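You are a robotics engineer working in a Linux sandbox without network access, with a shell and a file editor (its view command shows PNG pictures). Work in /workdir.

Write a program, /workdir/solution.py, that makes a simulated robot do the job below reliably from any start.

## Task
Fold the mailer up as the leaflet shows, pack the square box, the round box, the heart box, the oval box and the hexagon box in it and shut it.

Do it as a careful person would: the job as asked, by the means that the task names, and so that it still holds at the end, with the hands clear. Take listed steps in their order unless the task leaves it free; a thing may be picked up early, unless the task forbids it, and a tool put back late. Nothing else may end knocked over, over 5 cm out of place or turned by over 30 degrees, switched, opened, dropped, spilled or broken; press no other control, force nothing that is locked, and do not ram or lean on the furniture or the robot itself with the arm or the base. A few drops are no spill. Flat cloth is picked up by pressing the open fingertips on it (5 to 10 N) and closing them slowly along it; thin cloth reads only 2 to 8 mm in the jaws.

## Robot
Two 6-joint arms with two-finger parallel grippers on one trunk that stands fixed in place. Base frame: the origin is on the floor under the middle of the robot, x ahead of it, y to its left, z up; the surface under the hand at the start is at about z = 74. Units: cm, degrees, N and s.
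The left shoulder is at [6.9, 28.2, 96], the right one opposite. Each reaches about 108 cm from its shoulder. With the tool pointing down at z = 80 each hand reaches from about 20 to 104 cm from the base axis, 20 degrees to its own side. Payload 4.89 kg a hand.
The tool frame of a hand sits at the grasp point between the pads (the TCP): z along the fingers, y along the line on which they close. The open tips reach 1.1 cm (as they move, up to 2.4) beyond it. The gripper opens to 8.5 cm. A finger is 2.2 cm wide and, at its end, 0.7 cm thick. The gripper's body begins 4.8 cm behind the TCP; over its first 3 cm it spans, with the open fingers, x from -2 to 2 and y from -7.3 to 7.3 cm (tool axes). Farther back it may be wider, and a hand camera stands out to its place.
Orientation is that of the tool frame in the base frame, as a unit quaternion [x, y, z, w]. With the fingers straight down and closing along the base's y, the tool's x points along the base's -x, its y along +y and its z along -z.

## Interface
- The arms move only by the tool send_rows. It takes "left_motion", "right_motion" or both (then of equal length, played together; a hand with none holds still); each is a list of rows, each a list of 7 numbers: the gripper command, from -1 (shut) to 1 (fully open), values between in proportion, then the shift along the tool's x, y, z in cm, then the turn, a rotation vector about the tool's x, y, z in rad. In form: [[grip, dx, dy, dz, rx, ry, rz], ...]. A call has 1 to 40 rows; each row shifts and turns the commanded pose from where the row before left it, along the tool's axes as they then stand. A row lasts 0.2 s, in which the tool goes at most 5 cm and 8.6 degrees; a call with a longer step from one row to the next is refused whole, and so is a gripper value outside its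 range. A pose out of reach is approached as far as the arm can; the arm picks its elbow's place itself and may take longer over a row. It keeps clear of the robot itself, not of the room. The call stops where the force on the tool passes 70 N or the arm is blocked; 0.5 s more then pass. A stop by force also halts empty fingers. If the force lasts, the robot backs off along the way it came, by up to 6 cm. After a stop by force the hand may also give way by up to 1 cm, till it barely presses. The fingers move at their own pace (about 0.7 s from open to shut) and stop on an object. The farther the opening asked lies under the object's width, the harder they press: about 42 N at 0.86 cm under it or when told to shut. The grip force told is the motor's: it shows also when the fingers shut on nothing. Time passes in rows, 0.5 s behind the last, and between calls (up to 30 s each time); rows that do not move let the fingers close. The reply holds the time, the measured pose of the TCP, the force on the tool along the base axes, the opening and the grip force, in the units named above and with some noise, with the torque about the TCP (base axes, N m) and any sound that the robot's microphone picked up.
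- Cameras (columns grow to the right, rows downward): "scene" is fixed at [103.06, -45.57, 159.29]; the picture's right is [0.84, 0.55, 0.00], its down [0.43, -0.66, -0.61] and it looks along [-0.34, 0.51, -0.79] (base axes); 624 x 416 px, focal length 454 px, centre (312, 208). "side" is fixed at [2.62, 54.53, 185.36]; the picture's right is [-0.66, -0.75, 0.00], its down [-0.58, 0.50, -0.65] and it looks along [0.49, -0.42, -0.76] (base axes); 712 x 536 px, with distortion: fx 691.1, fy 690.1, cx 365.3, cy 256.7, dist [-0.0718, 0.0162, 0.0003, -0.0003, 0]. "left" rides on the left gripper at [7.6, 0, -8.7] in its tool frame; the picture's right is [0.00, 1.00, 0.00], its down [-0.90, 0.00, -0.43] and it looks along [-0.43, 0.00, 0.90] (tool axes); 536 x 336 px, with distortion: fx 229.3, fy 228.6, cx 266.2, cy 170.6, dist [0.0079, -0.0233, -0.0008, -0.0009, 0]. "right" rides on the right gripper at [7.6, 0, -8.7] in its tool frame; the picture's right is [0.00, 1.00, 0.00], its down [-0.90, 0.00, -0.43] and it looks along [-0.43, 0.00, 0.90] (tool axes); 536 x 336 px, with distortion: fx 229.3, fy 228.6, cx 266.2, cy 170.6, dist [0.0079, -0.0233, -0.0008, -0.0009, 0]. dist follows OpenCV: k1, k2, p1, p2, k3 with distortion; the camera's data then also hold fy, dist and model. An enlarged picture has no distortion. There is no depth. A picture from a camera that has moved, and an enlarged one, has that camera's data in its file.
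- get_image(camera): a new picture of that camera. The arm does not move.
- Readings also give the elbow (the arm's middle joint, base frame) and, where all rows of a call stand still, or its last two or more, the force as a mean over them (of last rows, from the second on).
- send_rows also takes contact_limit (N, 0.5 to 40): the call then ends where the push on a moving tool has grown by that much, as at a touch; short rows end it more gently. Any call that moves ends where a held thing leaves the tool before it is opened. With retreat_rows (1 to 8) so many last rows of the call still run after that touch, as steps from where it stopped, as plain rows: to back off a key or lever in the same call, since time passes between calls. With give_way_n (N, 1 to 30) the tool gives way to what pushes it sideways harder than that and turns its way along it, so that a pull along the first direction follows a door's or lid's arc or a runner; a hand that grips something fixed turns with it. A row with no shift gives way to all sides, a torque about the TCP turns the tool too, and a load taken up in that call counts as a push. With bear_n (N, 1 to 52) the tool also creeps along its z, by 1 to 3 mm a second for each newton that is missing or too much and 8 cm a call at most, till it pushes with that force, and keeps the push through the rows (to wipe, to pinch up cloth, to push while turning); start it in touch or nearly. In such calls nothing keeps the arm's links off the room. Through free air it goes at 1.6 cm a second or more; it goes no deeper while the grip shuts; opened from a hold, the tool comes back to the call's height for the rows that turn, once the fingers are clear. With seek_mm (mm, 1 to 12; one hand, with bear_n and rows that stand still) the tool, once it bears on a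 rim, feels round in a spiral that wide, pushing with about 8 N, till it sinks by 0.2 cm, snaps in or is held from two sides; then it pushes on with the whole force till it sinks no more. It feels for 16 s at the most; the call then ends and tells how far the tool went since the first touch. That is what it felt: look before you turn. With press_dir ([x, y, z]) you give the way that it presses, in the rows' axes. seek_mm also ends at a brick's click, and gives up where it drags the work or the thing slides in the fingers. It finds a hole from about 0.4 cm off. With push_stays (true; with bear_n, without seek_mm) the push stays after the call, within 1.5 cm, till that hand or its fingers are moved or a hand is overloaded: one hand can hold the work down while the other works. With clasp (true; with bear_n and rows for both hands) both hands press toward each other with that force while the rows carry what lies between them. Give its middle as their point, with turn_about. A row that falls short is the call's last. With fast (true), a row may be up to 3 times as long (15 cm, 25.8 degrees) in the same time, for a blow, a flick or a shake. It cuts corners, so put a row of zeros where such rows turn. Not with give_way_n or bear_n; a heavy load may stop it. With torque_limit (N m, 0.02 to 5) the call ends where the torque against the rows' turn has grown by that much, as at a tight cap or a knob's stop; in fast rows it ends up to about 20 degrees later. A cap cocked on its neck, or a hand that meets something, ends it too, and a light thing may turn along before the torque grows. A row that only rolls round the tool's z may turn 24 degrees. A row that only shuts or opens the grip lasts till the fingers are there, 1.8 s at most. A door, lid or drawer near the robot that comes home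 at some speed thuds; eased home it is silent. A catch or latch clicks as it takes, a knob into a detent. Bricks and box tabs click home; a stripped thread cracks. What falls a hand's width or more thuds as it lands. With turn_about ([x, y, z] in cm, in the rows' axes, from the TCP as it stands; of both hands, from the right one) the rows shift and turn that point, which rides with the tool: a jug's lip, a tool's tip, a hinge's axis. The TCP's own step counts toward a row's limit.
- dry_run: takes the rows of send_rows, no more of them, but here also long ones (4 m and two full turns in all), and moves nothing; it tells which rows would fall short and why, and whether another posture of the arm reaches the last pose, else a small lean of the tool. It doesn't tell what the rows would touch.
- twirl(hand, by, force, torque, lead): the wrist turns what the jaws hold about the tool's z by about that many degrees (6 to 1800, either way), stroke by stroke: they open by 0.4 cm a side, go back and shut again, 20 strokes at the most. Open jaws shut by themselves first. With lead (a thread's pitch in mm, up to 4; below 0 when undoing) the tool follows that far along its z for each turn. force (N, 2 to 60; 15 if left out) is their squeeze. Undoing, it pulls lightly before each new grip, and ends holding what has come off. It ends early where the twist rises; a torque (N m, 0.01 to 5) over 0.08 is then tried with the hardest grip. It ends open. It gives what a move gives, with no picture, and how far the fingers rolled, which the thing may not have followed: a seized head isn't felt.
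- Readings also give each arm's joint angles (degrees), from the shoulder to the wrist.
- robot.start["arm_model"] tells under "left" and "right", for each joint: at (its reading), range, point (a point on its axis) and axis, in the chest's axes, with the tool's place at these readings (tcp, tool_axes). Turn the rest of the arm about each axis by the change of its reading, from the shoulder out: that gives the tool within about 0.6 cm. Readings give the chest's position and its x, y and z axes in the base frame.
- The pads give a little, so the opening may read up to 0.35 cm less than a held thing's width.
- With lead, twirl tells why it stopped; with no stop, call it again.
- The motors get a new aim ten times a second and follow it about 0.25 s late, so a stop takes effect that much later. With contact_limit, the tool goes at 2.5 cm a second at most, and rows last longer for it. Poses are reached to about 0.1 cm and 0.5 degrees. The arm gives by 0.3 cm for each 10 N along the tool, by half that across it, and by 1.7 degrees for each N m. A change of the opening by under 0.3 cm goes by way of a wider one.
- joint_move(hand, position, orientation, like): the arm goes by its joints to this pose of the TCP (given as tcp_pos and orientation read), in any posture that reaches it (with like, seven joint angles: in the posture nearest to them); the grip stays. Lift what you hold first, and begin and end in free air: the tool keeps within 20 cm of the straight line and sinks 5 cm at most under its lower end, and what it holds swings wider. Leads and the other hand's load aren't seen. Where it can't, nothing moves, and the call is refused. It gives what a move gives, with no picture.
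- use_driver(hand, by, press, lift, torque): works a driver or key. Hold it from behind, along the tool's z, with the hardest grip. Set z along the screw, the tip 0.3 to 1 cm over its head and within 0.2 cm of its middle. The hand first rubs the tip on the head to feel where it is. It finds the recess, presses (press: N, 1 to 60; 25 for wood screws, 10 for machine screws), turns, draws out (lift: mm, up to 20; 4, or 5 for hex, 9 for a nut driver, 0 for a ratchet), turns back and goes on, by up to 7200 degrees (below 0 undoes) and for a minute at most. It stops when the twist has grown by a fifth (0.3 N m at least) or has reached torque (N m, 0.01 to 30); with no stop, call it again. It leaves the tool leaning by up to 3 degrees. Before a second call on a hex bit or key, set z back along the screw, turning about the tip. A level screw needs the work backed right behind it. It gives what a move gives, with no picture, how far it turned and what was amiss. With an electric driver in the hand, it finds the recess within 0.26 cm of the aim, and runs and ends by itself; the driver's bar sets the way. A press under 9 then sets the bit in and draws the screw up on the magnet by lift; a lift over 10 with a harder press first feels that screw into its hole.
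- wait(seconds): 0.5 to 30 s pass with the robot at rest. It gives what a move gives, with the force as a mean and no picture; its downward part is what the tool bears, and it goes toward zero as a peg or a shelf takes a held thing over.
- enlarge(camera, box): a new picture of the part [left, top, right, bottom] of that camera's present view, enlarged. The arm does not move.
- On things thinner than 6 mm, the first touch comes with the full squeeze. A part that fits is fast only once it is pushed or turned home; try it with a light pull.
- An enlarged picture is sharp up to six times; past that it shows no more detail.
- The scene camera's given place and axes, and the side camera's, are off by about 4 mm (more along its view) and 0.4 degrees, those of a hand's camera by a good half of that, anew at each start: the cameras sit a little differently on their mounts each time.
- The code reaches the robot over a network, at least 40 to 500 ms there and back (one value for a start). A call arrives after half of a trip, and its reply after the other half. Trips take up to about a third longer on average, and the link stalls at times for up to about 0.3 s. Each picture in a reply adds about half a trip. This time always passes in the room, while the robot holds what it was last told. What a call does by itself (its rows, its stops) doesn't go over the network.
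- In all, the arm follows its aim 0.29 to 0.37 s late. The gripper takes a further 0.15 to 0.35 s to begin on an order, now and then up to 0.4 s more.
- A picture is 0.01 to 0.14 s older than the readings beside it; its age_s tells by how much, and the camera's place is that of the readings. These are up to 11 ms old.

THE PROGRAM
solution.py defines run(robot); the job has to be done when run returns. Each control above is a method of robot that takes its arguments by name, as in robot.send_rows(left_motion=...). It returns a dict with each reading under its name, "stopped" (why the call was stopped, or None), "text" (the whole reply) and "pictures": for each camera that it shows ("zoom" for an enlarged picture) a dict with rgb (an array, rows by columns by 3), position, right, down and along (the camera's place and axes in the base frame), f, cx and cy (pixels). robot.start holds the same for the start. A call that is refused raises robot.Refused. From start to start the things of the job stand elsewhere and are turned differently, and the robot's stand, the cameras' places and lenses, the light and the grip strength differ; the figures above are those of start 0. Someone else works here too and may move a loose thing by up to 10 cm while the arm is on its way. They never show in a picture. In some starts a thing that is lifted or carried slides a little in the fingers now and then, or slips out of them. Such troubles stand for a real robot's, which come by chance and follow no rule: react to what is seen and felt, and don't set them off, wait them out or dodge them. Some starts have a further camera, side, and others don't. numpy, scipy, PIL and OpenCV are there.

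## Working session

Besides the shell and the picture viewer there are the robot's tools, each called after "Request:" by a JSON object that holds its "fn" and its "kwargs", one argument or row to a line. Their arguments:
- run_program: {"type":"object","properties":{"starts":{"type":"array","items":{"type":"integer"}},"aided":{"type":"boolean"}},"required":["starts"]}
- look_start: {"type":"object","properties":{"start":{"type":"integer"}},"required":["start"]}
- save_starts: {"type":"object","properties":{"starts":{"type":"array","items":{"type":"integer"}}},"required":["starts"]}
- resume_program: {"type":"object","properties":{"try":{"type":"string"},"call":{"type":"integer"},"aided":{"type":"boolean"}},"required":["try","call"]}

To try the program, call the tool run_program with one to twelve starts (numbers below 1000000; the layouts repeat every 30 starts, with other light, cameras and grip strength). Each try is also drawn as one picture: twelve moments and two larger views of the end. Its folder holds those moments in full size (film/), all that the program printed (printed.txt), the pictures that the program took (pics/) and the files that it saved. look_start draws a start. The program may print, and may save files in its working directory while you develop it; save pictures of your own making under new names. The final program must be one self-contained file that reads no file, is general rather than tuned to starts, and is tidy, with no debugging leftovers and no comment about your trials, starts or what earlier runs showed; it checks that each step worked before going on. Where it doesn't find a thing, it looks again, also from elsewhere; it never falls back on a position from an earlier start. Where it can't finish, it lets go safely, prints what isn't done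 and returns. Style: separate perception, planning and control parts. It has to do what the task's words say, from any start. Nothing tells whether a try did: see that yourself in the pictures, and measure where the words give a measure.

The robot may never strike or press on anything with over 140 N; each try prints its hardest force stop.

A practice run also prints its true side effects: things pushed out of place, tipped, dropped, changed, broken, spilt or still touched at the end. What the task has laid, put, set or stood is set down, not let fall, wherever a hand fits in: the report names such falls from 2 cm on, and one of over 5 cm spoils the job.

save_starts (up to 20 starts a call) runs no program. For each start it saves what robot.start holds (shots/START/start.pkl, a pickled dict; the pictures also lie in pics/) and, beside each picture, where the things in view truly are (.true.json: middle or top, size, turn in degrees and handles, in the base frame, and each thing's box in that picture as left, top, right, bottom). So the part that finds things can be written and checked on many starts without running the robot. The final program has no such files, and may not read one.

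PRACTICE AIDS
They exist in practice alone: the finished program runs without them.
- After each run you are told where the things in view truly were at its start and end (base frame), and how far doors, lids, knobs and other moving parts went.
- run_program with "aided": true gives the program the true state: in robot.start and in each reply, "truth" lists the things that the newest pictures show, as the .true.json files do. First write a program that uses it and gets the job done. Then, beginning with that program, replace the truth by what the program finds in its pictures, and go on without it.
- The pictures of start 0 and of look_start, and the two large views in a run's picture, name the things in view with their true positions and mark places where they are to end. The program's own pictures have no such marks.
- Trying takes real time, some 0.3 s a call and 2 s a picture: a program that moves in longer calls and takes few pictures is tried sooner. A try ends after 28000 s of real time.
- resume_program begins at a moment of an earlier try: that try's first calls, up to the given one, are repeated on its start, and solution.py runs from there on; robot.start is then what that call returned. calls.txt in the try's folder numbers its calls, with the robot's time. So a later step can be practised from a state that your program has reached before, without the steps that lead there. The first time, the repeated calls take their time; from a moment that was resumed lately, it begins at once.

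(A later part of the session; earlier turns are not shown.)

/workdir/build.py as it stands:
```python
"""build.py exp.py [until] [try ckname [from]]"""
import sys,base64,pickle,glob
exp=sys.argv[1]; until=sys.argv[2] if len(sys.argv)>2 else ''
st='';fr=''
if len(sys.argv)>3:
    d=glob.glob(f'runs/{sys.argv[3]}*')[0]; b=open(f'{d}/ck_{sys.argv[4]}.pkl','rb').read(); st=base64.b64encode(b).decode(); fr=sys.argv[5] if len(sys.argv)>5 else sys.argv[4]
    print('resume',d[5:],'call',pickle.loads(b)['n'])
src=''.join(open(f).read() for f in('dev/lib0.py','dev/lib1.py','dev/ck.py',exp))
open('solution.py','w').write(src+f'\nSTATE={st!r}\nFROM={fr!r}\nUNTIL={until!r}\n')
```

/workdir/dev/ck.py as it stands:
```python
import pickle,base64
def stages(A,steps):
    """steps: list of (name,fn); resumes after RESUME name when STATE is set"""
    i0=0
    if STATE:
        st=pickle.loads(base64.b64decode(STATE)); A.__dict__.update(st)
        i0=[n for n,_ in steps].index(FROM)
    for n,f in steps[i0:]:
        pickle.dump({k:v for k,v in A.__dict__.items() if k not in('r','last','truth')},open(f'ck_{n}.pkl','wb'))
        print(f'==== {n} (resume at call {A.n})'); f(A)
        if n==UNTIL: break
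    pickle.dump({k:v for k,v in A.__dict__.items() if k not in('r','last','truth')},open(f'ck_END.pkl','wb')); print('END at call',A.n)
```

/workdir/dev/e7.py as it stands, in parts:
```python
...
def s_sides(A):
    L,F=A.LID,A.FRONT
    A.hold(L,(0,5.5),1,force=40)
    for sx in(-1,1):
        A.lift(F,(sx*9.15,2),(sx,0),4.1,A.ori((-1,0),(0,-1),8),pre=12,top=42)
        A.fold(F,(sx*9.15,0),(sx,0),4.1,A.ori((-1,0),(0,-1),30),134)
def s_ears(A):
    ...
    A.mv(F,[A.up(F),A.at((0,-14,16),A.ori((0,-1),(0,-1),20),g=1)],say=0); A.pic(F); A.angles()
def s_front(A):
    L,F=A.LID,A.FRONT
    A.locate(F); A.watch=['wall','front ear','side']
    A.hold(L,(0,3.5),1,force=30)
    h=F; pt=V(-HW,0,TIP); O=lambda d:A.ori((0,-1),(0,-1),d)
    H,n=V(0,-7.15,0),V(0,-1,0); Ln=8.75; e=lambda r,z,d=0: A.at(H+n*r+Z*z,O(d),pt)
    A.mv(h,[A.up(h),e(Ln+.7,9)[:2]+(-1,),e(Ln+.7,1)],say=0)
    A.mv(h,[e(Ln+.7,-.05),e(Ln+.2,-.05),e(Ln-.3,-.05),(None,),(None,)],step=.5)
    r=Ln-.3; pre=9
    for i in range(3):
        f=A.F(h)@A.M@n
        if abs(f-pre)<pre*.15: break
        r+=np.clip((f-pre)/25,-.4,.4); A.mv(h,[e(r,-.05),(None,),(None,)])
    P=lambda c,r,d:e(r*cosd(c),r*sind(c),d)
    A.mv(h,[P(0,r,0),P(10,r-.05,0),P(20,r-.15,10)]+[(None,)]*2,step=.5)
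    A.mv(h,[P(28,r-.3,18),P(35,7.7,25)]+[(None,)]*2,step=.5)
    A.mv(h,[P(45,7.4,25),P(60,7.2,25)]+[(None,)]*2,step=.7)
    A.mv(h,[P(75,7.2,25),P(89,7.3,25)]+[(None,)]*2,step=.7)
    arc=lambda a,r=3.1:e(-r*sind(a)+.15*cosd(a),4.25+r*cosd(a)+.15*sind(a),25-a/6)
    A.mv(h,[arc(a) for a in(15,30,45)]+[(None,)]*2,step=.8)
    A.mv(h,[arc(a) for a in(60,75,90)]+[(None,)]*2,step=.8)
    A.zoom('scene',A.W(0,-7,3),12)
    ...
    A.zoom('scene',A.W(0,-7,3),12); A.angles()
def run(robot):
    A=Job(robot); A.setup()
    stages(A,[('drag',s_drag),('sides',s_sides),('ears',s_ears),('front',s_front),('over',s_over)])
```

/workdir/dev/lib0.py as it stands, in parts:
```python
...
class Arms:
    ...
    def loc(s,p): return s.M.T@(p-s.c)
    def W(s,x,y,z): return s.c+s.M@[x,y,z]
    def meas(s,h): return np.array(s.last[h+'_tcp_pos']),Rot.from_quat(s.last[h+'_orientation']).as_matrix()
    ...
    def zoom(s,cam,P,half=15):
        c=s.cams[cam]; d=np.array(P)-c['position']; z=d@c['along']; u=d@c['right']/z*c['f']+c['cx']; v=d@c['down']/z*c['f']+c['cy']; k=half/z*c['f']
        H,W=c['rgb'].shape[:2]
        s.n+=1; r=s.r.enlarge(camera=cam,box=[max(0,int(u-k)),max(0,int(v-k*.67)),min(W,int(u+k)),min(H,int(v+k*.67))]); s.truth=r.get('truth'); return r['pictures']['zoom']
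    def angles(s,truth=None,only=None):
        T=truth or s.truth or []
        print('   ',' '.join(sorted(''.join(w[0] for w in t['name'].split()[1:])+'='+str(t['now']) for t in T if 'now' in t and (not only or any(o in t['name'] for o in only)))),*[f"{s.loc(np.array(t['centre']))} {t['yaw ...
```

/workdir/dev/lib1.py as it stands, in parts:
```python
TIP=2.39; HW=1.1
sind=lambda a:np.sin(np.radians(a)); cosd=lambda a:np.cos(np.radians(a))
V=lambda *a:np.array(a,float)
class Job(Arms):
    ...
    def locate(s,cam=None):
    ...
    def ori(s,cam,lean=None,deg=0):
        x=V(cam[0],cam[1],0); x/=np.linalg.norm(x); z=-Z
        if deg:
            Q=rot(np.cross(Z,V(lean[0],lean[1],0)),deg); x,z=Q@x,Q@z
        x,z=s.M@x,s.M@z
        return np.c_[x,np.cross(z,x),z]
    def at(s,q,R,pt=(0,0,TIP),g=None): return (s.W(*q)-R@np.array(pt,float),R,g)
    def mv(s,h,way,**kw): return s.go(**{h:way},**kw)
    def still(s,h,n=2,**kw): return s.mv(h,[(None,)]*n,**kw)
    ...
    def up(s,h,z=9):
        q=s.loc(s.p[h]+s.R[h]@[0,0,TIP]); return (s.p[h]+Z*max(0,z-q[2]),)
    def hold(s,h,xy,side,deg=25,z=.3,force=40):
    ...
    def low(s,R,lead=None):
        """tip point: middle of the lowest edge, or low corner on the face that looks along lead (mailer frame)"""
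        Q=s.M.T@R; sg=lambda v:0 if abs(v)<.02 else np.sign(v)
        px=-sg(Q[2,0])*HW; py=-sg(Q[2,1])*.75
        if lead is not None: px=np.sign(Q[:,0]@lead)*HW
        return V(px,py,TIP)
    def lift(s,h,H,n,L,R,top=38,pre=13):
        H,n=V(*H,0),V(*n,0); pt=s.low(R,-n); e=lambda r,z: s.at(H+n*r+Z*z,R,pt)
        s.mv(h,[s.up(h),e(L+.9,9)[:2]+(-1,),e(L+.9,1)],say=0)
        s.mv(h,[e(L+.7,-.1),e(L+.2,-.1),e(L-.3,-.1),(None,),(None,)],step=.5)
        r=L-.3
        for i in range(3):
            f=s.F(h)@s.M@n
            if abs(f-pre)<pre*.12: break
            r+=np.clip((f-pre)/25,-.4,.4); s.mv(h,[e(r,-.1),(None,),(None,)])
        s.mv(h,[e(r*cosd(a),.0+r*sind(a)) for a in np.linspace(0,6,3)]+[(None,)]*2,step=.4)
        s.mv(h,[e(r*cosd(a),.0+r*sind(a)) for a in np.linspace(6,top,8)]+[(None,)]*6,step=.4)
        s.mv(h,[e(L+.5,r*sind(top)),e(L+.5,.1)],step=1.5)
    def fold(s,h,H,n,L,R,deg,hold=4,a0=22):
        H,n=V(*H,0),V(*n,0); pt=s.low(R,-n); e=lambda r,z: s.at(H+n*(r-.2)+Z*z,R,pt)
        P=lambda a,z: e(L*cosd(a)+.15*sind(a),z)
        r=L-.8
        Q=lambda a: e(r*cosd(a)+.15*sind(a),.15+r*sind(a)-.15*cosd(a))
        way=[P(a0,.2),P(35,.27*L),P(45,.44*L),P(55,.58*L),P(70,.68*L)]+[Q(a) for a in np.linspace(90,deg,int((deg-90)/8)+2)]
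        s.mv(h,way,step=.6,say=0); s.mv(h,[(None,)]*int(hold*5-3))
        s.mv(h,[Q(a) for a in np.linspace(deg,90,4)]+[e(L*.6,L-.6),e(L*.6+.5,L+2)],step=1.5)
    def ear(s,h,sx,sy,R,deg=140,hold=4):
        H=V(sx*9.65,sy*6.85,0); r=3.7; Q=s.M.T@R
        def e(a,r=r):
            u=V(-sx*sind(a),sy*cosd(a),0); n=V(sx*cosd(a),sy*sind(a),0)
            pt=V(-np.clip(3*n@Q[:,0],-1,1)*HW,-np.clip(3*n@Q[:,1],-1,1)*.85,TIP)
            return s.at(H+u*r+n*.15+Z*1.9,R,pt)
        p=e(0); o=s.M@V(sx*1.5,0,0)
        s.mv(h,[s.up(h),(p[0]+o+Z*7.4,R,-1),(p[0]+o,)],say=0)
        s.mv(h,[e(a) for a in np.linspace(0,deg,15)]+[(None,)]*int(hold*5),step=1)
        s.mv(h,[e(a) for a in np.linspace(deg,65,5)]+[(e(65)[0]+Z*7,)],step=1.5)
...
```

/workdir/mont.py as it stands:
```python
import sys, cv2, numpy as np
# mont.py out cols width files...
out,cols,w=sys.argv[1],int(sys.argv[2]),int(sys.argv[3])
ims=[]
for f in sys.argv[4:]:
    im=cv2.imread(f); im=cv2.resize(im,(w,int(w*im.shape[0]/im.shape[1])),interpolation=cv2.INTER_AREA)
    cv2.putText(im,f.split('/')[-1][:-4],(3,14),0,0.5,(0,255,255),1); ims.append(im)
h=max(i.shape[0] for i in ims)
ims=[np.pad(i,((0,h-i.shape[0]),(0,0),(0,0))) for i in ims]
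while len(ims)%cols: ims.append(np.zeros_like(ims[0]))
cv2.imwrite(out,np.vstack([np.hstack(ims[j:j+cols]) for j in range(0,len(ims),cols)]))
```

```bash
cd /workdir; python3 - <<'EOF'
s=open('dev/lib1.py').read()
i=s.index("    def lift("); j=s.index("    def fold(")
s=s[:i]+'''    def lift(s,h,H,n,L,R,top=42,pre=13):
        H,n=V(*H,0),V(*n,0); pt=s.low(R,-n); e=lambda r,z: s.at(H+n*r+Z*z,R,pt); S=[(None,)]*2
        def tip(): p,Q=s.meas(h); q=s.loc(p+Q@pt)-H; return V(q@n,q[2])
        s.mv(h,[s.up(h),e(L+.7,9)[:2]+(-1,),e(L+.7,1)],say=0)
        r,z=L+.7,-.2
        for k in range(3):
            s.mv(h,[e(r,z)]+S,step=.5,say=0); fz=s.F(h)[2]
            if fz>3.5 or tip()[1]<-.25: break
            z-=(6-fz)/30
        print('   down',k,z,tip(),fz)
        r=L-.3
        for k in range(4):
            s.mv(h,[e(r,z)]+S,step=.4,say=0); f=s.F(h)@s.M@n; fz=s.F(h)[2]
            print('   in',k,V(r,z),tip(),V(f,fz))
            if abs(f-pre-1)<2 and (fz>1.5 or tip()[1]<-.1): break
            r+=np.clip((f-pre-1)/28,-.4,.4); z+=np.clip((fz-4)/30,-.15,.15)*(tip()[1]>-.25)
        a=L-.5
        s.mv(h,[e(r-a+a*cosd(t),z+a*sind(t)) for t in np.linspace(0,top+4,8)[1:]]+S,step=.7); print('   top',tip())
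        ok=s.F(h)@s.M@n>3
        s.mv(h,[e(L+.5,a*sind(top)),e(L+.5,.2)],step=1.5)
        return ok
'''+s[j:]
open('dev/lib1.py','w').write(s)
s=open('dev/e7.py').read()
i=s.index("def s_front("); j=s.index("    arc=lambda")
s=s[:i]+'''def s_front(A):
    L,F=A.LID,A.FRONT
    A.locate(F); A.watch=['wall','front ear','side']
    h=F; pt=V(-HW,0,TIP); O=lambda d:A.ori((0,-1),(0,-1),d)
    A.mv(F,[A.at((0,-18,12),O(0),g=-1)],say=0)
    A.hold(L,(0,-8.3),1,deg=35,force=40)
    A.lift(F,(0,-11.6),(0,-1),4.3,O(2),pre=15,top=40)
    A.hold(L,(0,3.5),1,force=30)
    H,n=V(0,-7.15,0),V(0,-1,0); Ln=8.75; e=lambda r,z,d=0: A.at(H+n*r+Z*z,O(d),pt)
    P=lambda c,r,d:e(r*cosd(c),r*sind(c),d)
    A.mv(h,[e(8.6,.25,10),P(10,8.1,20),P(20,7.8,25)]+[(None,)]*2,step=.5)
    A.mv(h,[P(35,7.4,25)]+[(None,)]*2,step=.5)
    A.mv(h,[P(45,7.2,25),P(60,7.1,25)]+[(None,)]*2,step=.7)
    A.mv(h,[P(75,7.1,25),P(89,7.3,25)]+[(None,)]*2,step=.7)
'''+s[j:]
s=s.replace("pre=12,top=42","pre=13,top=42")
open('dev/e7.py','w').write(s)
EOF
python3 build.py dev/e7.py
```

```text
(no output)
```

Request:
{"fn": "run_program", "kwargs": {
  "starts": [5],
  "aided": true
}}

```text
start 5: the program ran to its end; ended at 198 s after 82 calls; force stops 0; side effects: mailer is still touched; picture: runs/019_start5/film.png
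truly, at the start (base frame, cm): mailer middle [73.7, -2.5, 74.1], turned 0.0 degrees; square box middle [66.2, -36.5, 75.5], turned -59.0 degrees; mailer inside top [73.7, -2.3, 74.3], turned 0.0 degrees; round box middle [92.2, 17.1, 75.5], turned 73.0 degrees; heart box middle [89.2, -29.6, 75.3], turned 21.0 degrees; oval box middle [83.8, 35.6, 75.4], turned -90.0 degrees; hexagon box middle [74.8, -29.4, 75.5], turned 115.0 degrees; mailer left lid wing middle [63.5, 15.7, 74.1], turned to 0.0 degrees (shut 90.0, open 0.0); mailer lid flap middle [73.7, 23.7, 74.1], turned to 0.0 degrees (shut 90.0, open 0.0); mailer lid middle [73.7, 15.5, 74.1], turned to 0.0 degrees (shut 90.0, open 0.0); mailer left back ear middle [62.5, 6.7, 74.1], turned to 0.0 degrees (shut 90.0, open 0.0); mailer inner wall middle [73.7, -16.4, 74.1], turned to 0.0 degrees (shut 90.0, open 0.0); mailer wall top middle [73.7, -14.1, 74.1], turned to -0.0 degrees (shut 90.0, open 0.0); mailer back wall middle [73.7, 6.8, 74.1], turned to -0.0 degrees (shut 90.0, open 0.0); mailer front wall middle [73.7, -11.7, 74.1], turned to -0.0 degrees (shut 90.0, open 0.0); mailer left front ear middle [62.5, -11.8, 74.1], turned to -0.0 degrees (shut 90.0, open 0.0)
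truly, at the end (base frame, cm): mailer middle [71.0, -6.7, 74.1], turned 0.0 degrees; square box middle [66.2, -36.5, 75.5], turned -59.0 degrees; mailer inside top [71.0, -6.5, 74.3], turned 0.0 degrees; round box middle [92.2, 17.1, 75.5], turned 73.0 degrees; heart box middle [89.2, -29.6, 75.3], turned 21.0 degrees; oval box middle [83.8, 35.6, 75.4], turned -90.0 degrees; hexagon box middle [74.8, -29.4, 75.5], turned 115.0 degrees; mailer back wall middle [71.0, 2.5, 74.1], turned to 0.2 degrees (shut 90.0, open 0.0); mailer right back ear middle [78.5, 0.6, 76.7], turned to 77.8 degrees (shut 90.0, open 0.0); mailer left back ear middle [63.5, 0.6, 76.7], turned to 78.6 degrees (shut 90.0, open 0.0); mailer inner wall middle [71.0, -15.9, 80.0], turned to 31.5 degrees (shut 90.0, open 0.0); mailer right side middle [80.7, -6.7, 76.1], turned to 74.8 degrees (shut 90.0, open 0.0); mailer left side middle [61.3, -6.7, 76.1], turned to 73.5 degrees (shut 90.0, open 0.0); mailer wall top middle [71.0, -16.4, 77.8], turned to 20.5 degrees (shut 90.0, open 0.0); mailer front wall middle [71.0, -15.1, 75.8], turned to 53.5 degrees (shut 90.0, open 0.0); mailer right front ear middle [78.2, -14.0, 76.8], turned to 78.7 degrees (shut 90.0, open 0.0)
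truly, parts that move: mailer left lid wing turns from 90 (shut) to 0 (open) degrees: 0 at the start, 0 to 0.3 on the way, 0.2 at the end; mailer lid flap turns from 90 (shut) to 0 (open) degrees: 0 at the start, 0 to 0.3 on the way, 0.3 at the end; mailer lid turns from 90 (shut) to 0 (open) degrees: 0 at the start, -0.2 to 0 on the way, -0 at the end; mailer left back ear turns from 90 (shut) to 0 (open) degrees: 0 at the start, 0 to 137 on the way, 78.6 at the end; mailer inner wall turns from 90 (shut) to 0 (open) degrees: 0 at the start, -0.2 to 63.6 on the way, 31.5 at the end; mailer wall top turns from 90 (shut) to 0 (open) degrees: -0 at the start, -0 to 42.4 on the way, 20.5 at the end; mailer back wall turns from 90 (shut) to 0 (open) degrees: -0 at the start, -0.3 to 0.3 on the way, 0.2 at the end; mailer front wall turns from 90 (shut) to 0 (open) degrees: -0 at the start, -0 to 95.2 on the way, 53.5 at the end
=[-0.01 -0.08  0.1 ] re=0.1 F=[ 0.7 -0.2 -0.1] o=0.0 
    fw=0.3 iw=8.1 lfe=76.0 ls=72.7 rfe=78.6 rs=72.9 wt=1.5 [-0.   0.1  0.2] 0.0 0
hold 2 [-2.7  -0.41 27.4 ] [0.03 2.58 0.7 ]
[68] t=171.7 r p=[ -0.02 -16.82   4.54] err=[-0.02 -0.33  0.17] re=0.2 F=[ 0.34 -7.9   2.6 ] o=0.0 
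    bw=0.2 fw=4.8 iw=21.2 lfe=76.0 ls=72.6 rs=72.9 wt=12.2 [-0.1  0.1  0.1] 0.0 0
[69] t=173.9 r p=[ -0.02 -15.59   6.1 ] err=[-0.02 -0.37  0.15] re=0.2 F=[ 0.23 -6.1   2.5 ] o=0.0 
    bw=0.2 fw=10.9 iw=29.6 lfe=76.0 ls=72.6 rs=72.9 wt=19.7 [-0.1  0.1  0.1] 0.0 0
[70] t=176.2 r p=[  0.01 -12.96   8.03] err=[ 0.01 -0.25  0.18] re=0.1 F=[-2.08 -4.41  2.5 ] o=0.0 
    bw=0.2 fw=28.4 iw=32.2 ls=72.6 rfe=78.6 rs=72.9 wt=31.6 [-0.1  0.1  0.1] 0.0 0
[71] t=178.6 r p=[-0.01 -9.42  9.21] err=[-0.01 -0.14  0.21] re=0.2 F=[ 0.01 -2.2   2.3 ] o=0.0 
    bw=0.2 fw=58.4 iw=29.3 lfe=77.0 rfe=78.6 rs=72.9 wt=33.2 [-0.1  0.1  0.1] 0.0 0
[72] t=181.0 r p=[ 0.01 -6.93  8.8 ] err=[ 0.01 -0.1   0.3 ] re=0.4 F=[ 0.6 -0.7  4.1] o=0.0 
    bw=0.2 fw=71.7 iw=31.8 lfe=82.2 rfe=82.6 rs=71.7 wt=41.2 [-0.1  0.1  0.1] 0.0 0
[73] t=183.1 r p=[ 0.01 -5.35  7.81] err=[0.01 0.2  1.25] re=0.8 F=[-3.23  5.28 23.6 ] o=0.0 
    bw=0.2 fw=83.4 iw=63.6 lfe=95.7 rfe=93.8 rs=72.1 wt=21.7 [-0.1  0.1  0.1] 0.0 0
==== over (resume at call 74)
[75] t=185.5 r p=[ 0.01 -3.77  7.32] err=[ 0.01 -0.27  0.53] re=0.4 F=[ 0.23 -4.6   9.4 ] o=0.0 
    bw=0.2 fw=95.2 iw=54.3 lfe=115.9 rfe=113.7 rs=76.8 wt=30.0 [-0.   0.1  0.1] 0.0 0
[76] t=187.3 r p=[ 0.   -3.73  7.21] err=[ 0.   -0.23  1.42] re=0.7 F=[-4.27 -5.22 26.6 ] o=0.0 
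    bw=0.2 fw=95.0 iw=53.3 lfe=116.9 rfe=114.8 rs=77.9 wt=33.3 [-0.   0.1  0.1] 0.0 0
[77] t=189.1 r p=[ 0.03 -3.76  7.11] err=[0.03 0.04 2.12] re=0.7 F=[-8.71  1.95 40.6 ] o=0.0 
    bw=0.2 fw=94.5 iw=52.7 lfe=117.5 rfe=115.4 rs=79.0 wt=36.4 [-0.   0.1  0.1] 0.0 0
[78] t=190.9 r p=[ 0.04 -3.78  7.06] err=[0.04 0.42 2.67] re=0.7 F=[-12.44   6.83  50.6 ] o=0.0 
    bw=0.2 fw=94.1 iw=52.7 lfe=117.8 rfe=115.7 rs=79.9 wt=38.2 [-0.   0.1  0.1] 0.0 0
[80] t=195.0 r p=[ 0.03 -3.82  6.97] err=[0.03 0.38 2.58] re=0.8 F=[-10.63   6.04  49.9 ] o=0.0 
    bw=0.2 fw=93.2 iw=52.6 lfe=118.3 rfe=116.1 rs=82.2 wt=42.4 [-0.   0.1  0.1] 0.0 0
[81] t=198.0 r p=[-0.03 -7.2  14.47] err=[-0.03 -0.1   0.08] re=0.3 F=[-0.4 -0.2  0.6] o=0.0 
    bw=0.2 fw=53.5 iw=31.5 ls=73.5 rfe=78.7 rs=74.8 wt=20.5 [-0.   0.1  0.1] 0.0 0
    bw=0.2 fw=53.5 iw=31.5 lbe=78.6 ls=73.5 rbe=77.8 rfe=78.7 rs=74.8 wt=20.5 [-0.   0.1  0.1] 0.0 0
END at call 82
```

```bash
cd /workdir; cat runs/019_start5/printed.txt | sed -n 11,200p | cut -c1-150
```

```text
    ls=0.1 [1.1 1.2 0.2] 0.0 0
located [71.1 -6.8 74. ] 0.0
==== sides (resume at call 6)
hold 2 [-1.7 -0.4 35.3] [-0.08  4.55  0.68]
   down 1 -0.42333333333333334 [ 4.87 -0.31] -1.2
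   in 0 [ 3.8  -0.42] [ 4.06 -0.27] [5.8 1.6]
   in 1 [ 3.51 -0.42] [ 4.03 -0.28] [14.7  4.5]
[16] t=32.2 r p=[-13.24   2.41   4.94] err=[-0.58 -0.    0.3 ] re=0.6 F=[-14.7  -0.7   6.2] o=0.0 
    lbe=0.4 lfe=0.0 ls=41.4 rbe=0.2 rs=0.1 [0.1 0.  0.1] 0.0 0
   top [3.01 2.46]
[17] t=34.0 r p=[-14.97   2.38   2.76] err=[-0.12 -0.03  0.09] re=0.3 F=[ 0.  -0.2  1. ] o=0.0 
    lbe=0.4 lfe=0.0 ls=16.7 rbe=0.2 rs=0.2 [0.1 0.  0.1] 0.0 0
[19] t=43.6 r p=[-8.02 -0.53  5.27] err=[-0.15  0.02  0.2 ] re=0.2 F=[-2.4 -1.1  2.1] o=0.0 
    lbe=0.4 lfe=0.0 ls=128.1 rbe=0.2 rs=0.2 [0.1 0.  0.1] 0.0 0
[20] t=46.0 r p=[-13.12  -0.51   8.59] err=[-0.11  0.04  0.05] re=0.2 F=[0.1 0.7 0.1] o=0.0 
    lbe=0.4 lfe=0.0 ls=73.2 rbe=0.2 rs=0.2 [0.1 0.  0.1] 0.0 0
   down 1 -0.32666666666666666 [ 4.73 -0.05] 4.9
   in 0 [ 3.8  -0.33] [ 4.18 -0.05] [10.3  2.1]
   in 1 [ 3.67 -0.39] [ 4.14 -0.05] [13.6  1.8]
[26] t=59.0 r p=[13.22  2.23  5.2 ] err=[ 0.4  -0.18  0.53] re=1.0 F=[13.6 -0.3  6.3] o=0.0 
    lbe=0.4 ls=73.2 rbe=0.2 rfe=0.0 rs=42.5 [0.  0.  0.1] 0.0 0
   top [3.01 2.71]
[27] t=60.6 r p=[14.93  2.44  2.71] err=[0.08 0.03 0.04] re=0.2 F=[ 0.5 -0.4 -0.7] o=0.0 
    lbe=0.4 ls=73.2 rbe=0.2 rfe=0.0 rs=17.4 [0.  0.  0.1] 0.0 0
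[29] t=70.2 r p=[ 7.92 -0.67  5.22] err=[ 0.05 -0.12  0.15] re=0.1 F=[ 3.6 -2.7  1. ] o=0.0 
    lbe=0.4 ls=73.2 rbe=0.1 rfe=0.0 rs=130.3 [0.  0.  0.1] 0.0 0
[30] t=72.6 r p=[13.04 -0.59  8.54] err=[ 0.03 -0.04 -0.  ] re=0.2 F=[-0.7 -0.2  0. ] o=0.0 
    lbe=0.4 ls=73.2 rbe=0.0 rfe=0.0 rs=74.6 [0.  0.  0.1] 0.0 0
==== ears (resume at call 30)
[32] t=84.5 r p=[-6.22 -5.93  4.05] err=[ 0.09 -0.14  0.13] re=0.2 F=[ 0.  -0.6 -0.2] o=0.0 
    lbe=0.3 lfe=132.9 ls=71.7 rbe=0.0 rs=74.5 [0.  0.  0.1] 0.0 0
[33] t=87.3 r p=[ -7.24 -10.27  11.05] err=[-0.03 -0.04  0.13] re=0.2 F=[ 0.   0.3 -0.3] o=0.0 
    lbe=0.3 lfe=76.1 ls=71.7 rbe=0.0 rs=74.5 [0.  0.  0.1] 0.0 0
[35] t=97.7 r p=[ 6.3  -5.83  3.97] err=[-0.01 -0.04  0.05] re=0.2 F=[-1.1  0.2  0.6] o=0.0 
    lbe=0.3 ls=71.7 rbe=0.0 rfe=137.3 rs=73.9 [0.  0.  0.1] 0.0 0
[36] t=100.5 r p=[  7.2  -10.34  11.09] err=[-0.01 -0.11  0.17] re=0.2 F=[-0.8  0.4 -0.1] o=0.0 
    lbe=0.3 ls=71.7 rbe=0.0 rfe=78.7 rs=73.7 [0.  0.  0.1] 0.0 0
hold 2 [-2.8 -2.1 18. ] [ 0.06 -2.17  0.7 ]
[43] t=120.3 l p=[-6.41  5.91  3.87] err=[-0.1   0.12 -0.05] re=0.2 F=[0.3 0.9 0.6] o=0.0 
    lbe=137.0 lfe=76.0 ls=73.0 rfe=78.6 rs=73.7 [-0.1  0.1  0.1] 0.0 0
[44] t=123.1 l p=[-7.35 10.24 10.89] err=[-0.14  0.01 -0.03] re=0.2 F=[ 0.1 -0.4 -0.9] o=0.0 
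    lbe=78.6 lfe=76.0 ls=72.7 rfe=78.6 rs=73.7 [-0.1  0.1  0.1] 0.0 0
[46] t=133.6 l p=[6.19 5.86 3.92] err=[-0.12  0.07 -0.  ] re=0.2 F=[-0.4  0.6 -0.3] o=0.0 
    lfe=76.0 ls=72.7 rbe=135.8 rfe=78.6 rs=72.9 [-0.1  0.1  0.1] 0.0 0
[47] t=136.4 l p=[ 7.01 10.2  10.86] err=[-0.2  -0.03 -0.06] re=0.2 F=[-0.5 -0.5 -1. ] o=0.0 
    lfe=76.0 ls=72.7 rbe=77.8 rfe=78.6 rs=72.9 [-0.1  0.1  0.1] 0.0 0
    bw=0.0 iw=0.0 l=-0.0 lbe=78.6 rbe=77.8 rfe=78.6 rlw=0.2 rs=72.9 wt=0.0 [-0.1  0.   0.1] 0.0 0
==== front (resume at call 49)
located [71.  -6.8 74. ] -0.318306611451348
hold 3 [-2.81  1.18 37.1 ] [-0.13 -9.13  0.85]
   down 0 -0.2 [4.98 0.07] 4.1
   in 0 [ 4.  -0.2] [4.2  0.06] [2.2 3.6]
   in 1 [ 3.6  -0.21] [4.19 0.05] [12.8  6.6]
   in 2 [ 3.49 -0.13] [4.18 0.05] [15.5  3.4]
[62] t=160.7 r p=[  0.03 -15.85   5.23] err=[ 0.03 -0.65  0.37] re=0.8 F=[ -5.3  -17.13   9.7 ] o=0.0 
    fw=0.3 iw=26.8 lfe=76.0 ls=72.7 rfe=78.6 rs=72.9 wt=16.1 [-0.   0.1  0.2] 0.0 0
   top [3.1  2.86]
[63] t=162.3 r p=[ -0.01 -17.66   2.65] err=[-0.01 -0.08  0.1 ] re=0.1 F=[ 0.7 -0.2 -0.1] o=0.0 
    fw=0.3 iw=8.1 lfe=76.0 ls=72.7 rfe=78.6 rs=72.9 wt=1.5 [-0.   0.1  0.2] 0.0 0
hold 2 [-2.7  -0.41 27.4 ] [0.03 2.58 0.7 ]
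[68] t=171.7 r p=[ -0.02 -16.82   4.54] err=[-0.02 -0.33  0.17] re=0.2 F=[ 0.34 -7.9   2.6 ] o=0.0 
    bw=0.2 fw=4.8 iw=21.2 lfe=76.0 ls=72.6 rs=72.9 wt=12.2 [-0.1  0.1  0.1] 0.0 0
[69] t=173.9 r p=[ -0.02 -15.59   6.1 ] err=[-0.02 -0.37  0.15] re=0.2 F=[ 0.23 -6.1   2.5 ] o=0.0 
    bw=0.2 fw=10.9 iw=29.6 lfe=76.0 ls=72.6 rs=72.9 wt=19.7 [-0.1  0.1  0.1] 0.0 0
[70] t=176.2 r p=[  0.01 -12.96   8.03] err=[ 0.01 -0.25  0.18] re=0.1 F=[-2.08 -4.41  2.5 ] o=0.0 
    bw=0.2 fw=28.4 iw=32.2 ls=72.6 rfe=78.6 rs=72.9 wt=31.6 [-0.1  0.1  0.1] 0.0 0
[71] t=178.6 r p=[-0.01 -9.42  9.21] err=[-0.01 -0.14  0.21] re=0.2 F=[ 0.01 -2.2   2.3 ] o=0.0 
    bw=0.2 fw=58.4 iw=29.3 lfe=77.0 rfe=78.6 rs=72.9 wt=33.2 [-0.1  0.1  0.1] 0.0 0
[72] t=181.0 r p=[ 0.01 -6.93  8.8 ] err=[ 0.01 -0.1   0.3 ] re=0.4 F=[ 0.6 -0.7  4.1] o=0.0 
    bw=0.2 fw=71.7 iw=31.8 lfe=82.2 rfe=82.6 rs=71.7 wt=41.2 [-0.1  0.1  0.1] 0.0 0
[73] t=183.1 r p=[ 0.01 -5.35  7.81] err=[0.01 0.2  1.25] re=0.8 F=[-3.23  5.28 23.6 ] o=0.0 
    bw=0.2 fw=83.4 iw=63.6 lfe=95.7 rfe=93.8 rs=72.1 wt=21.7 [-0.1  0.1  0.1] 0.0 0
==== over (resume at call 74)
[75] t=185.5 r p=[ 0.01 -3.77  7.32] err=[ 0.01 -0.27  0.53] re=0.4 F=[ 0.23 -4.6   9.4 ] o=0.0 
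    bw=0.2 fw=95.2 iw=54.3 lfe=115.9 rfe=113.7 rs=76.8 wt=30.0 [-0.   0.1  0.1] 0.0 0
[76] t=187.3 r p=[ 0.   -3.73  7.21] err=[ 0.   -0.23  1.42] re=0.7 F=[-4.27 -5.22 26.6 ] o=0.0 
    bw=0.2 fw=95.0 iw=53.3 lfe=116.9 rfe=114.8 rs=77.9 wt=33.3 [-0.   0.1  0.1] 0.0 0
[77] t=189.1 r p=[ 0.03 -3.76  7.11] err=[0.03 0.04 2.12] re=0.7 F=[-8.71  1.95 40.6 ] o=0.0 
    bw=0.2 fw=94.5 iw=52.7 lfe=117.5 rfe=115.4 rs=79.0 wt=36.4 [-0.   0.1  0.1] 0.0 0
[78] t=190.9 r p=[ 0.04 -3.78  7.06] err=[0.04 0.42 2.67] re=0.7 F=[-12.44   6.83  50.6 ] o=0.0 
    bw=0.2 fw=94.1 iw=52.7 lfe=117.8 rfe=115.7 rs=79.9 wt=38.2 [-0.   0.1  0.1] 0.0 0
[80] t=195.0 r p=[ 0.03 -3.82  6.97] err=[0.03 0.38 2.58] re=0.8 F=[-10.63   6.04  49.9 ] o=0.0 
    bw=0.2 fw=93.2 iw=52.6 lfe=118.3 rfe=116.1 rs=82.2 wt=42.4 [-0.   0.1  0.1] 0.0 0
[81] t=198.0 r p=[-0.03 -7.2  14.47] err=[-0.03 -0.1   0.08] re=0.3 F=[-0.4 -0.2  0.6] o=0.0 
    bw=0.2 fw=53.5 iw=31.5 ls=73.5 rfe=78.7 rs=74.8 wt=20.5 [-0.   0.1  0.1] 0.0 0
    bw=0.2 fw=53.5 iw=31.5 lbe=78.6 ls=73.5 rbe=77.8 rfe=78.7 rs=74.8 wt=20.5 [-0.   0.1  0.1] 0.0 0
END at call 82
```

```bash
cd /workdir; for r in 006 007 008 009; do echo == $r; grep -v "^\[" runs/${r}_start5/printed.txt | cut -c1-170 | head -50; done
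```

```text
== 006
    {'right side': 0.1, 'right front ear': -0.0} [([73.8, -2.5, 74.1], 0.0, 0)]
    {'right side': 1.7, 'right front ear': -0.0} [([73.8, -2.5, 74.1], 0.0, 0)]
    {'right side': 4.1, 'right front ear': -0.0} [([73.8, -2.5, 74.1], 0.0, 0)]
    {'right side': 6.8, 'right front ear': -0.0} [([73.8, -2.5, 74.1], 0.0, 0)]
    {'right side': 9.7, 'right front ear': -0.0} [([73.8, -2.5, 74.1], 0.0, 0)]
    {'right side': 14.1, 'right front ear': -0.0} [([73.8, -2.5, 74.1], 0.0, 0)]
    {'right side': 19.6, 'right front ear': -0.0} [([73.8, -2.5, 74.1], 0.0, 0)]
    {'right side': 30.5, 'right front ear': -0.0} [([73.8, -2.5, 74.1], 0.0, 0)]
    {'right side': 39.7, 'right front ear': -0.0} [([73.8, -2.5, 74.1], 0.0, 0)]
    {'right side': 49.2, 'right front ear': -0.0} [([73.8, -2.5, 74.1], 0.0, 0)]
    {'right side': 49.2, 'back wall': 0.2, 'right front ear': -0.0, 'left side': 0.1, 'left back ear': 0.1, 'right back ear': 0.1, 'front wall': -0.0, 'wall top': -0.0, '
    {'right side': 21.9, 'right front ear': -0.0} [([73.8, -2.5, 74.1], 0.0, 0)]
    {'right side': 21.9, 'right front ear': -0.0} [([73.8, -2.5, 74.1], 0.0, 0)]
    {'back wall': 0.2, 'right side': 21.9, 'left side': 0.1, 'right front ear': -0.0, 'left back ear': 0.1, 'front wall': -0.0, 'right back ear': 0.1, 'wall top': -0.0, '
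== 007
    {'right side': 49.4} [([73.8, -2.6, 74.1], 0.0, 0)]
    {'right side': 63.9} [([73.8, -2.6, 74.1], 0.0, 0)]
    {'right side': 85.2} [([73.8, -2.6, 74.1], 0.0, 0)]
    {'right side': 85.9} [([73.8, -2.6, 74.1], 0.0, 0)]
    {'right side': 45.3} [([73.8, -2.6, 74.1], 0.0, 0)]
    {'right side': 100.3} [([73.8, -2.6, 74.1], 0.0, 0)]
    {'right side': 51.5} [([73.8, -2.6, 74.1], 0.0, 0)]
    {'right side': 115.6} [([73.8, -2.6, 74.1], 0.0, 0)]
    {'right side': 115.8} [([73.8, -2.6, 74.1], 0.0, 0)]
    {'right side': 67.8} [([73.9, -2.6, 74.1], 0.0, 0)]
    {'right side': 115.8} [([73.9, -2.6, 74.1], 0.0, 0)]
    {'right side': 68.0} [([73.9, -2.6, 74.1], -1.0, 0)]
    {} [([73.8, -2.5, 74.2], -1.0, 0)]
(array([ 65.71, -21.94, 100.43]), array([[-0., -1.,  0.],
       [-1.,  0.,  0.],
       [-0.,  0., -1.]]))
(array([ 65.71, -21.94, 100.42]), array([[-0., -1.,  0.],
       [-1.,  0.,  0.],
       [-0.,  0., -1.]]))
(array([ 65.59, -21.88, 100.32]), array([[-1.,  0.,  0.],
       [ 0.,  1.,  0.],
       [-0.,  0., -1.]]))
== 008
100 0 [93.4] [ 4.2 -0.7 -2.1] [45.5] [45.5]
100 0 [45.5] [-0.2  0.2  0.6] [45.5] [45.5]
100 10 [45.5] [0.4 0.  0.3] [45.5] [45.5]
100 30 [45.4] [ 0.1 -0.5  0. ] [45.4] [45.4]
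120 0 [45.4] [ 0.1  0.2 -0.6] [45.4] [45.4]
120 10 [45.1] [-0.6 -0.2  0. ] [45.1] [45.1]
135 0 [119.3] [-9.1 -2.  23.5] [46.9] [46.9]
135 10 [123.5] [-9.9 -1.5 20.8] [58.1] [58.2]
150 0 [139.5] [ 7.4 -0.3  6.2] [77.7] [77.7]
165 0 [145.9] [10.9  1.7 14.1] [82.2] [82.2]
    {'right side': 82.2, 'back wall': 0.3, 'left side': 0.6, 'left back ear': 1.0, 'right front ear': -11.2, 'right back ear': -11.2, 'front wall': 0.1, 'lid': -0.3, 'lef
== 009
100 0 [93.1, -0.0] [ 3.7  0.8 -0.8] [45.0, -0.0] [45.0, -0.0]
100 0 [92.8, -0.0] [4.2 0.9 0.6] [47.3, -0.0] [47.3, -0.0]
100 3 [94.6, -0.0] [ 3.4  0.  -0.7] [53.3, -0.0] [53.3, -0.0]
100 10 [93.6, -0.0] [ 2.7 -0.6  1.1] [54.0, -0.0] [54.0, -0.0]
100 30 [94.0, -0.0] [ 3.8 -0.1  1. ] [54.5, -0.0] [54.5, -0.0]
120 0 [114.4, -0.0] [3.  2.2 0.7] [59.7, -0.0] [59.7, -0.0]
120 10 [113.1, -0.0] [ 2.1 -0.7  1.4] [66.0, -0.0] [66.0, -0.0]
120 30 [113.7, -0.0] [ 2.5 -0.1  2.5] [66.7, -0.0] [66.7, -0.0]
135 0 [127.3, -0.0] [1.5 1.3 2.8] [70.0, -0.0] [70.0, -0.0]
135 10 [128.8, -0.0] [2.1 2.  1.2] [76.3, -0.0] [76.3, -0.0]
135 30 [128.2, -0.0] [ 2.  -0.1  3.1] [76.3, -0.0] [76.3, -0.0]
    {'right side': 76.3, 'back wall': 0.3, 'left side': 0.5, 'left back ear': 0.8, 'right front ear': -0.0, 'right back ear': 0.1, 'front wall': 0.1, 'lid': -0.3, 'left f
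```

```bash
cd /workdir; ls runs/019_start5/pics; python3 mont.py pics/m.png 2 800 runs/019_start5/pics/*_zoom.png runs/019_start5/pics/06*_right.png
```

```text
000_left.json
000_left.png
000_right.json
000_right.png
000_scene.json
000_scene.png
000_side.json
000_side.png
008_right.json
008_right.png
067_right.json
067_right.png
068_right.json
068_right.png
097_zoom.json
097_zoom.png
103_zoom.json
103_zoom.png
106_zoom.json
106_zoom.png
```

View /workdir/pics/m.png

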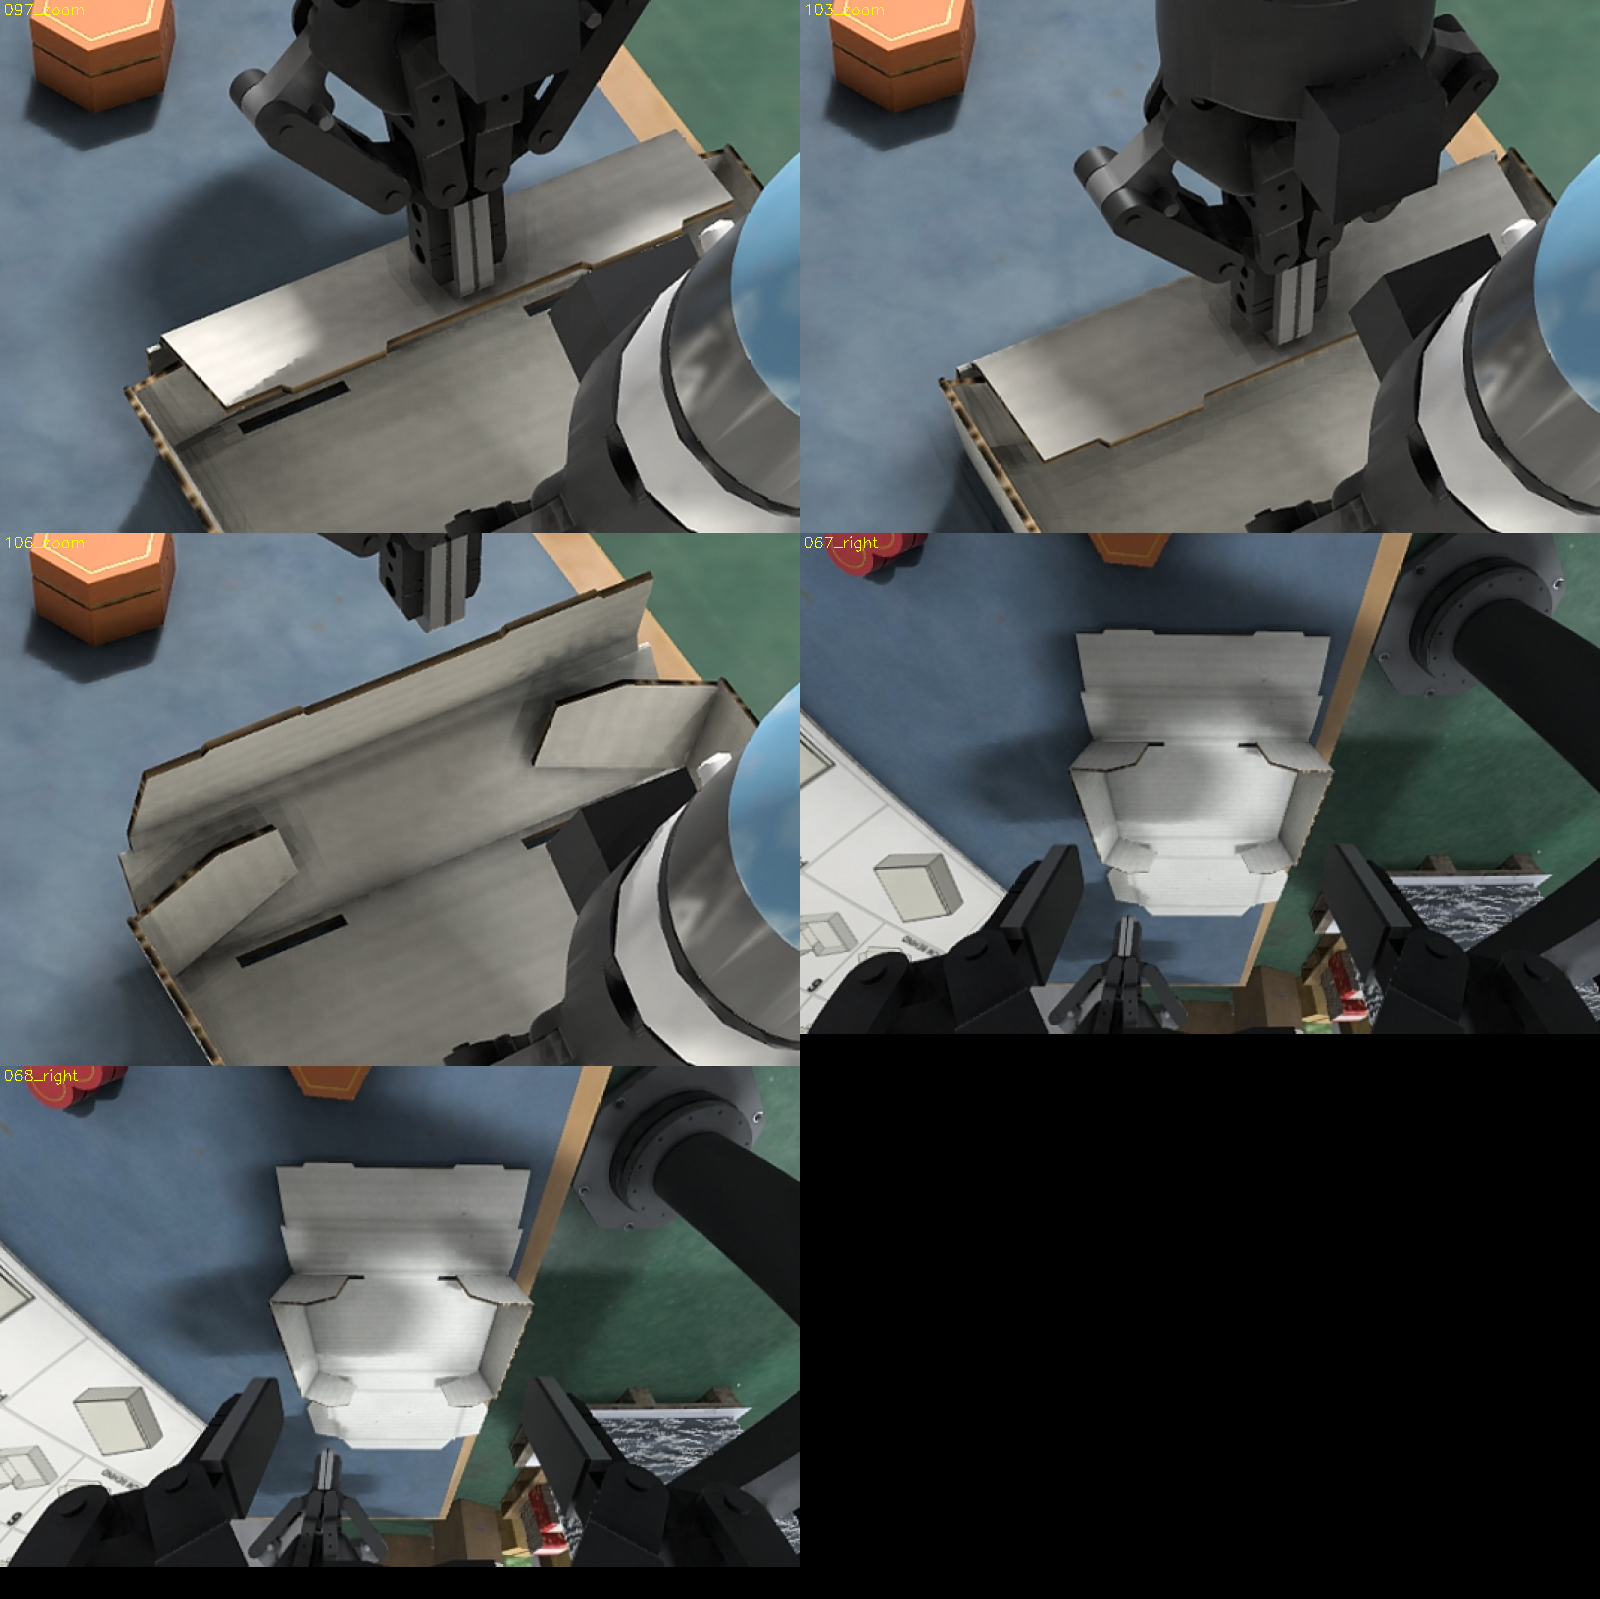

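```bash
cd /workdir; python3 - <<'EOF'
s=open('dev/lib1.py').read()
s=s.replace("o=s.M@V(sx*1.5,0,0)","o=s.M@V(sx*2.2,0,0)")
s=s.replace("        s.mv(h,way,step=.6,say=0); s.mv(h,[(None,)]*int(hold*5-3))","        s.mv(h,way,step=.6,say=0); s.still(h,2); s.mv(h,[(None,)]*int(hold*5-3))")
s+='''def tipz(w): return TIP+5.715*(np.sqrt(1-(w/11.43-.105)**2)-cosd(6))
'''
open('dev/lib1.py','w').write(s)
s=open('dev/e7.py').read()
s=s.replace("(0,-1),30),134)","(0,-1),30),160,hold=8)")
i=s.index("    A.mv(h,[arc(a) for a in(60,75,90)]"); j=s.index("def run(")
s=s[:i]+'''    A.mv(h,[arc(a) for a in(60,70)]+[(None,)]*15,step=.8)
    A.mv(h,[arc(30),P(75,7.3,25),P(55,9,25),P(50,14,25)],step=1.5)
    A.zoom('scene',A.W(0,-7,3),12); A.angles()
def s_over(A):
    h=A.FRONT
    def O(y,z,t,w):
        R=A.ori((-1,0),(0,-1),t); sg=np.sign((A.M.T@R)[1,1])
        return A.at((0,y,z),R,V(0,-sg*w/2,tipz(w)),w/4.25-1)
    S=[(None,)]*2
    A.mv(h,[O(-16,9,45,3.2),O(-14,4.2,45,3.2)]+S)
    for y,z,t,w in((-10,4.2,45,3.2),(-7.5,3.7,45,3.2),(-7.4,3.4,30,3.2),(-7.35,3,15,3.2),(-7.35,2.3,0,3.2)):
        A.mv(h,[O(y,z,t,w)]+S,step=.6,turn=4)
    A.zoom('scene',A.W(0,-7,3),12)
    for w0,w in((3.2,2.4),(2.4,1.6),(1.6,.9),(.9,.2)):
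        A.mv(h,[O(-7.35-(w0-max(w,.95))/2*(w0>1),2.3,0,w0)],say=0)
        A.mv(h,[(None,None,w/4.25-1)]+S); print(A.last[h+'_gripper_force'])
    A.zoom('scene',A.W(0,-7,3),12)
    A.still(h,10)
    A.mv(h,[(None,None,2.2/4.25-1)]+S)
    A.mv(h,[A.up(h,12)])
    A.zoom('scene',A.W(0,-7,3),12); A.angles()
'''+s[j:]
open('dev/e7.py','w').write(s)
EOF
python3 build.py dev/e7.py
```

```text
(no output)
```

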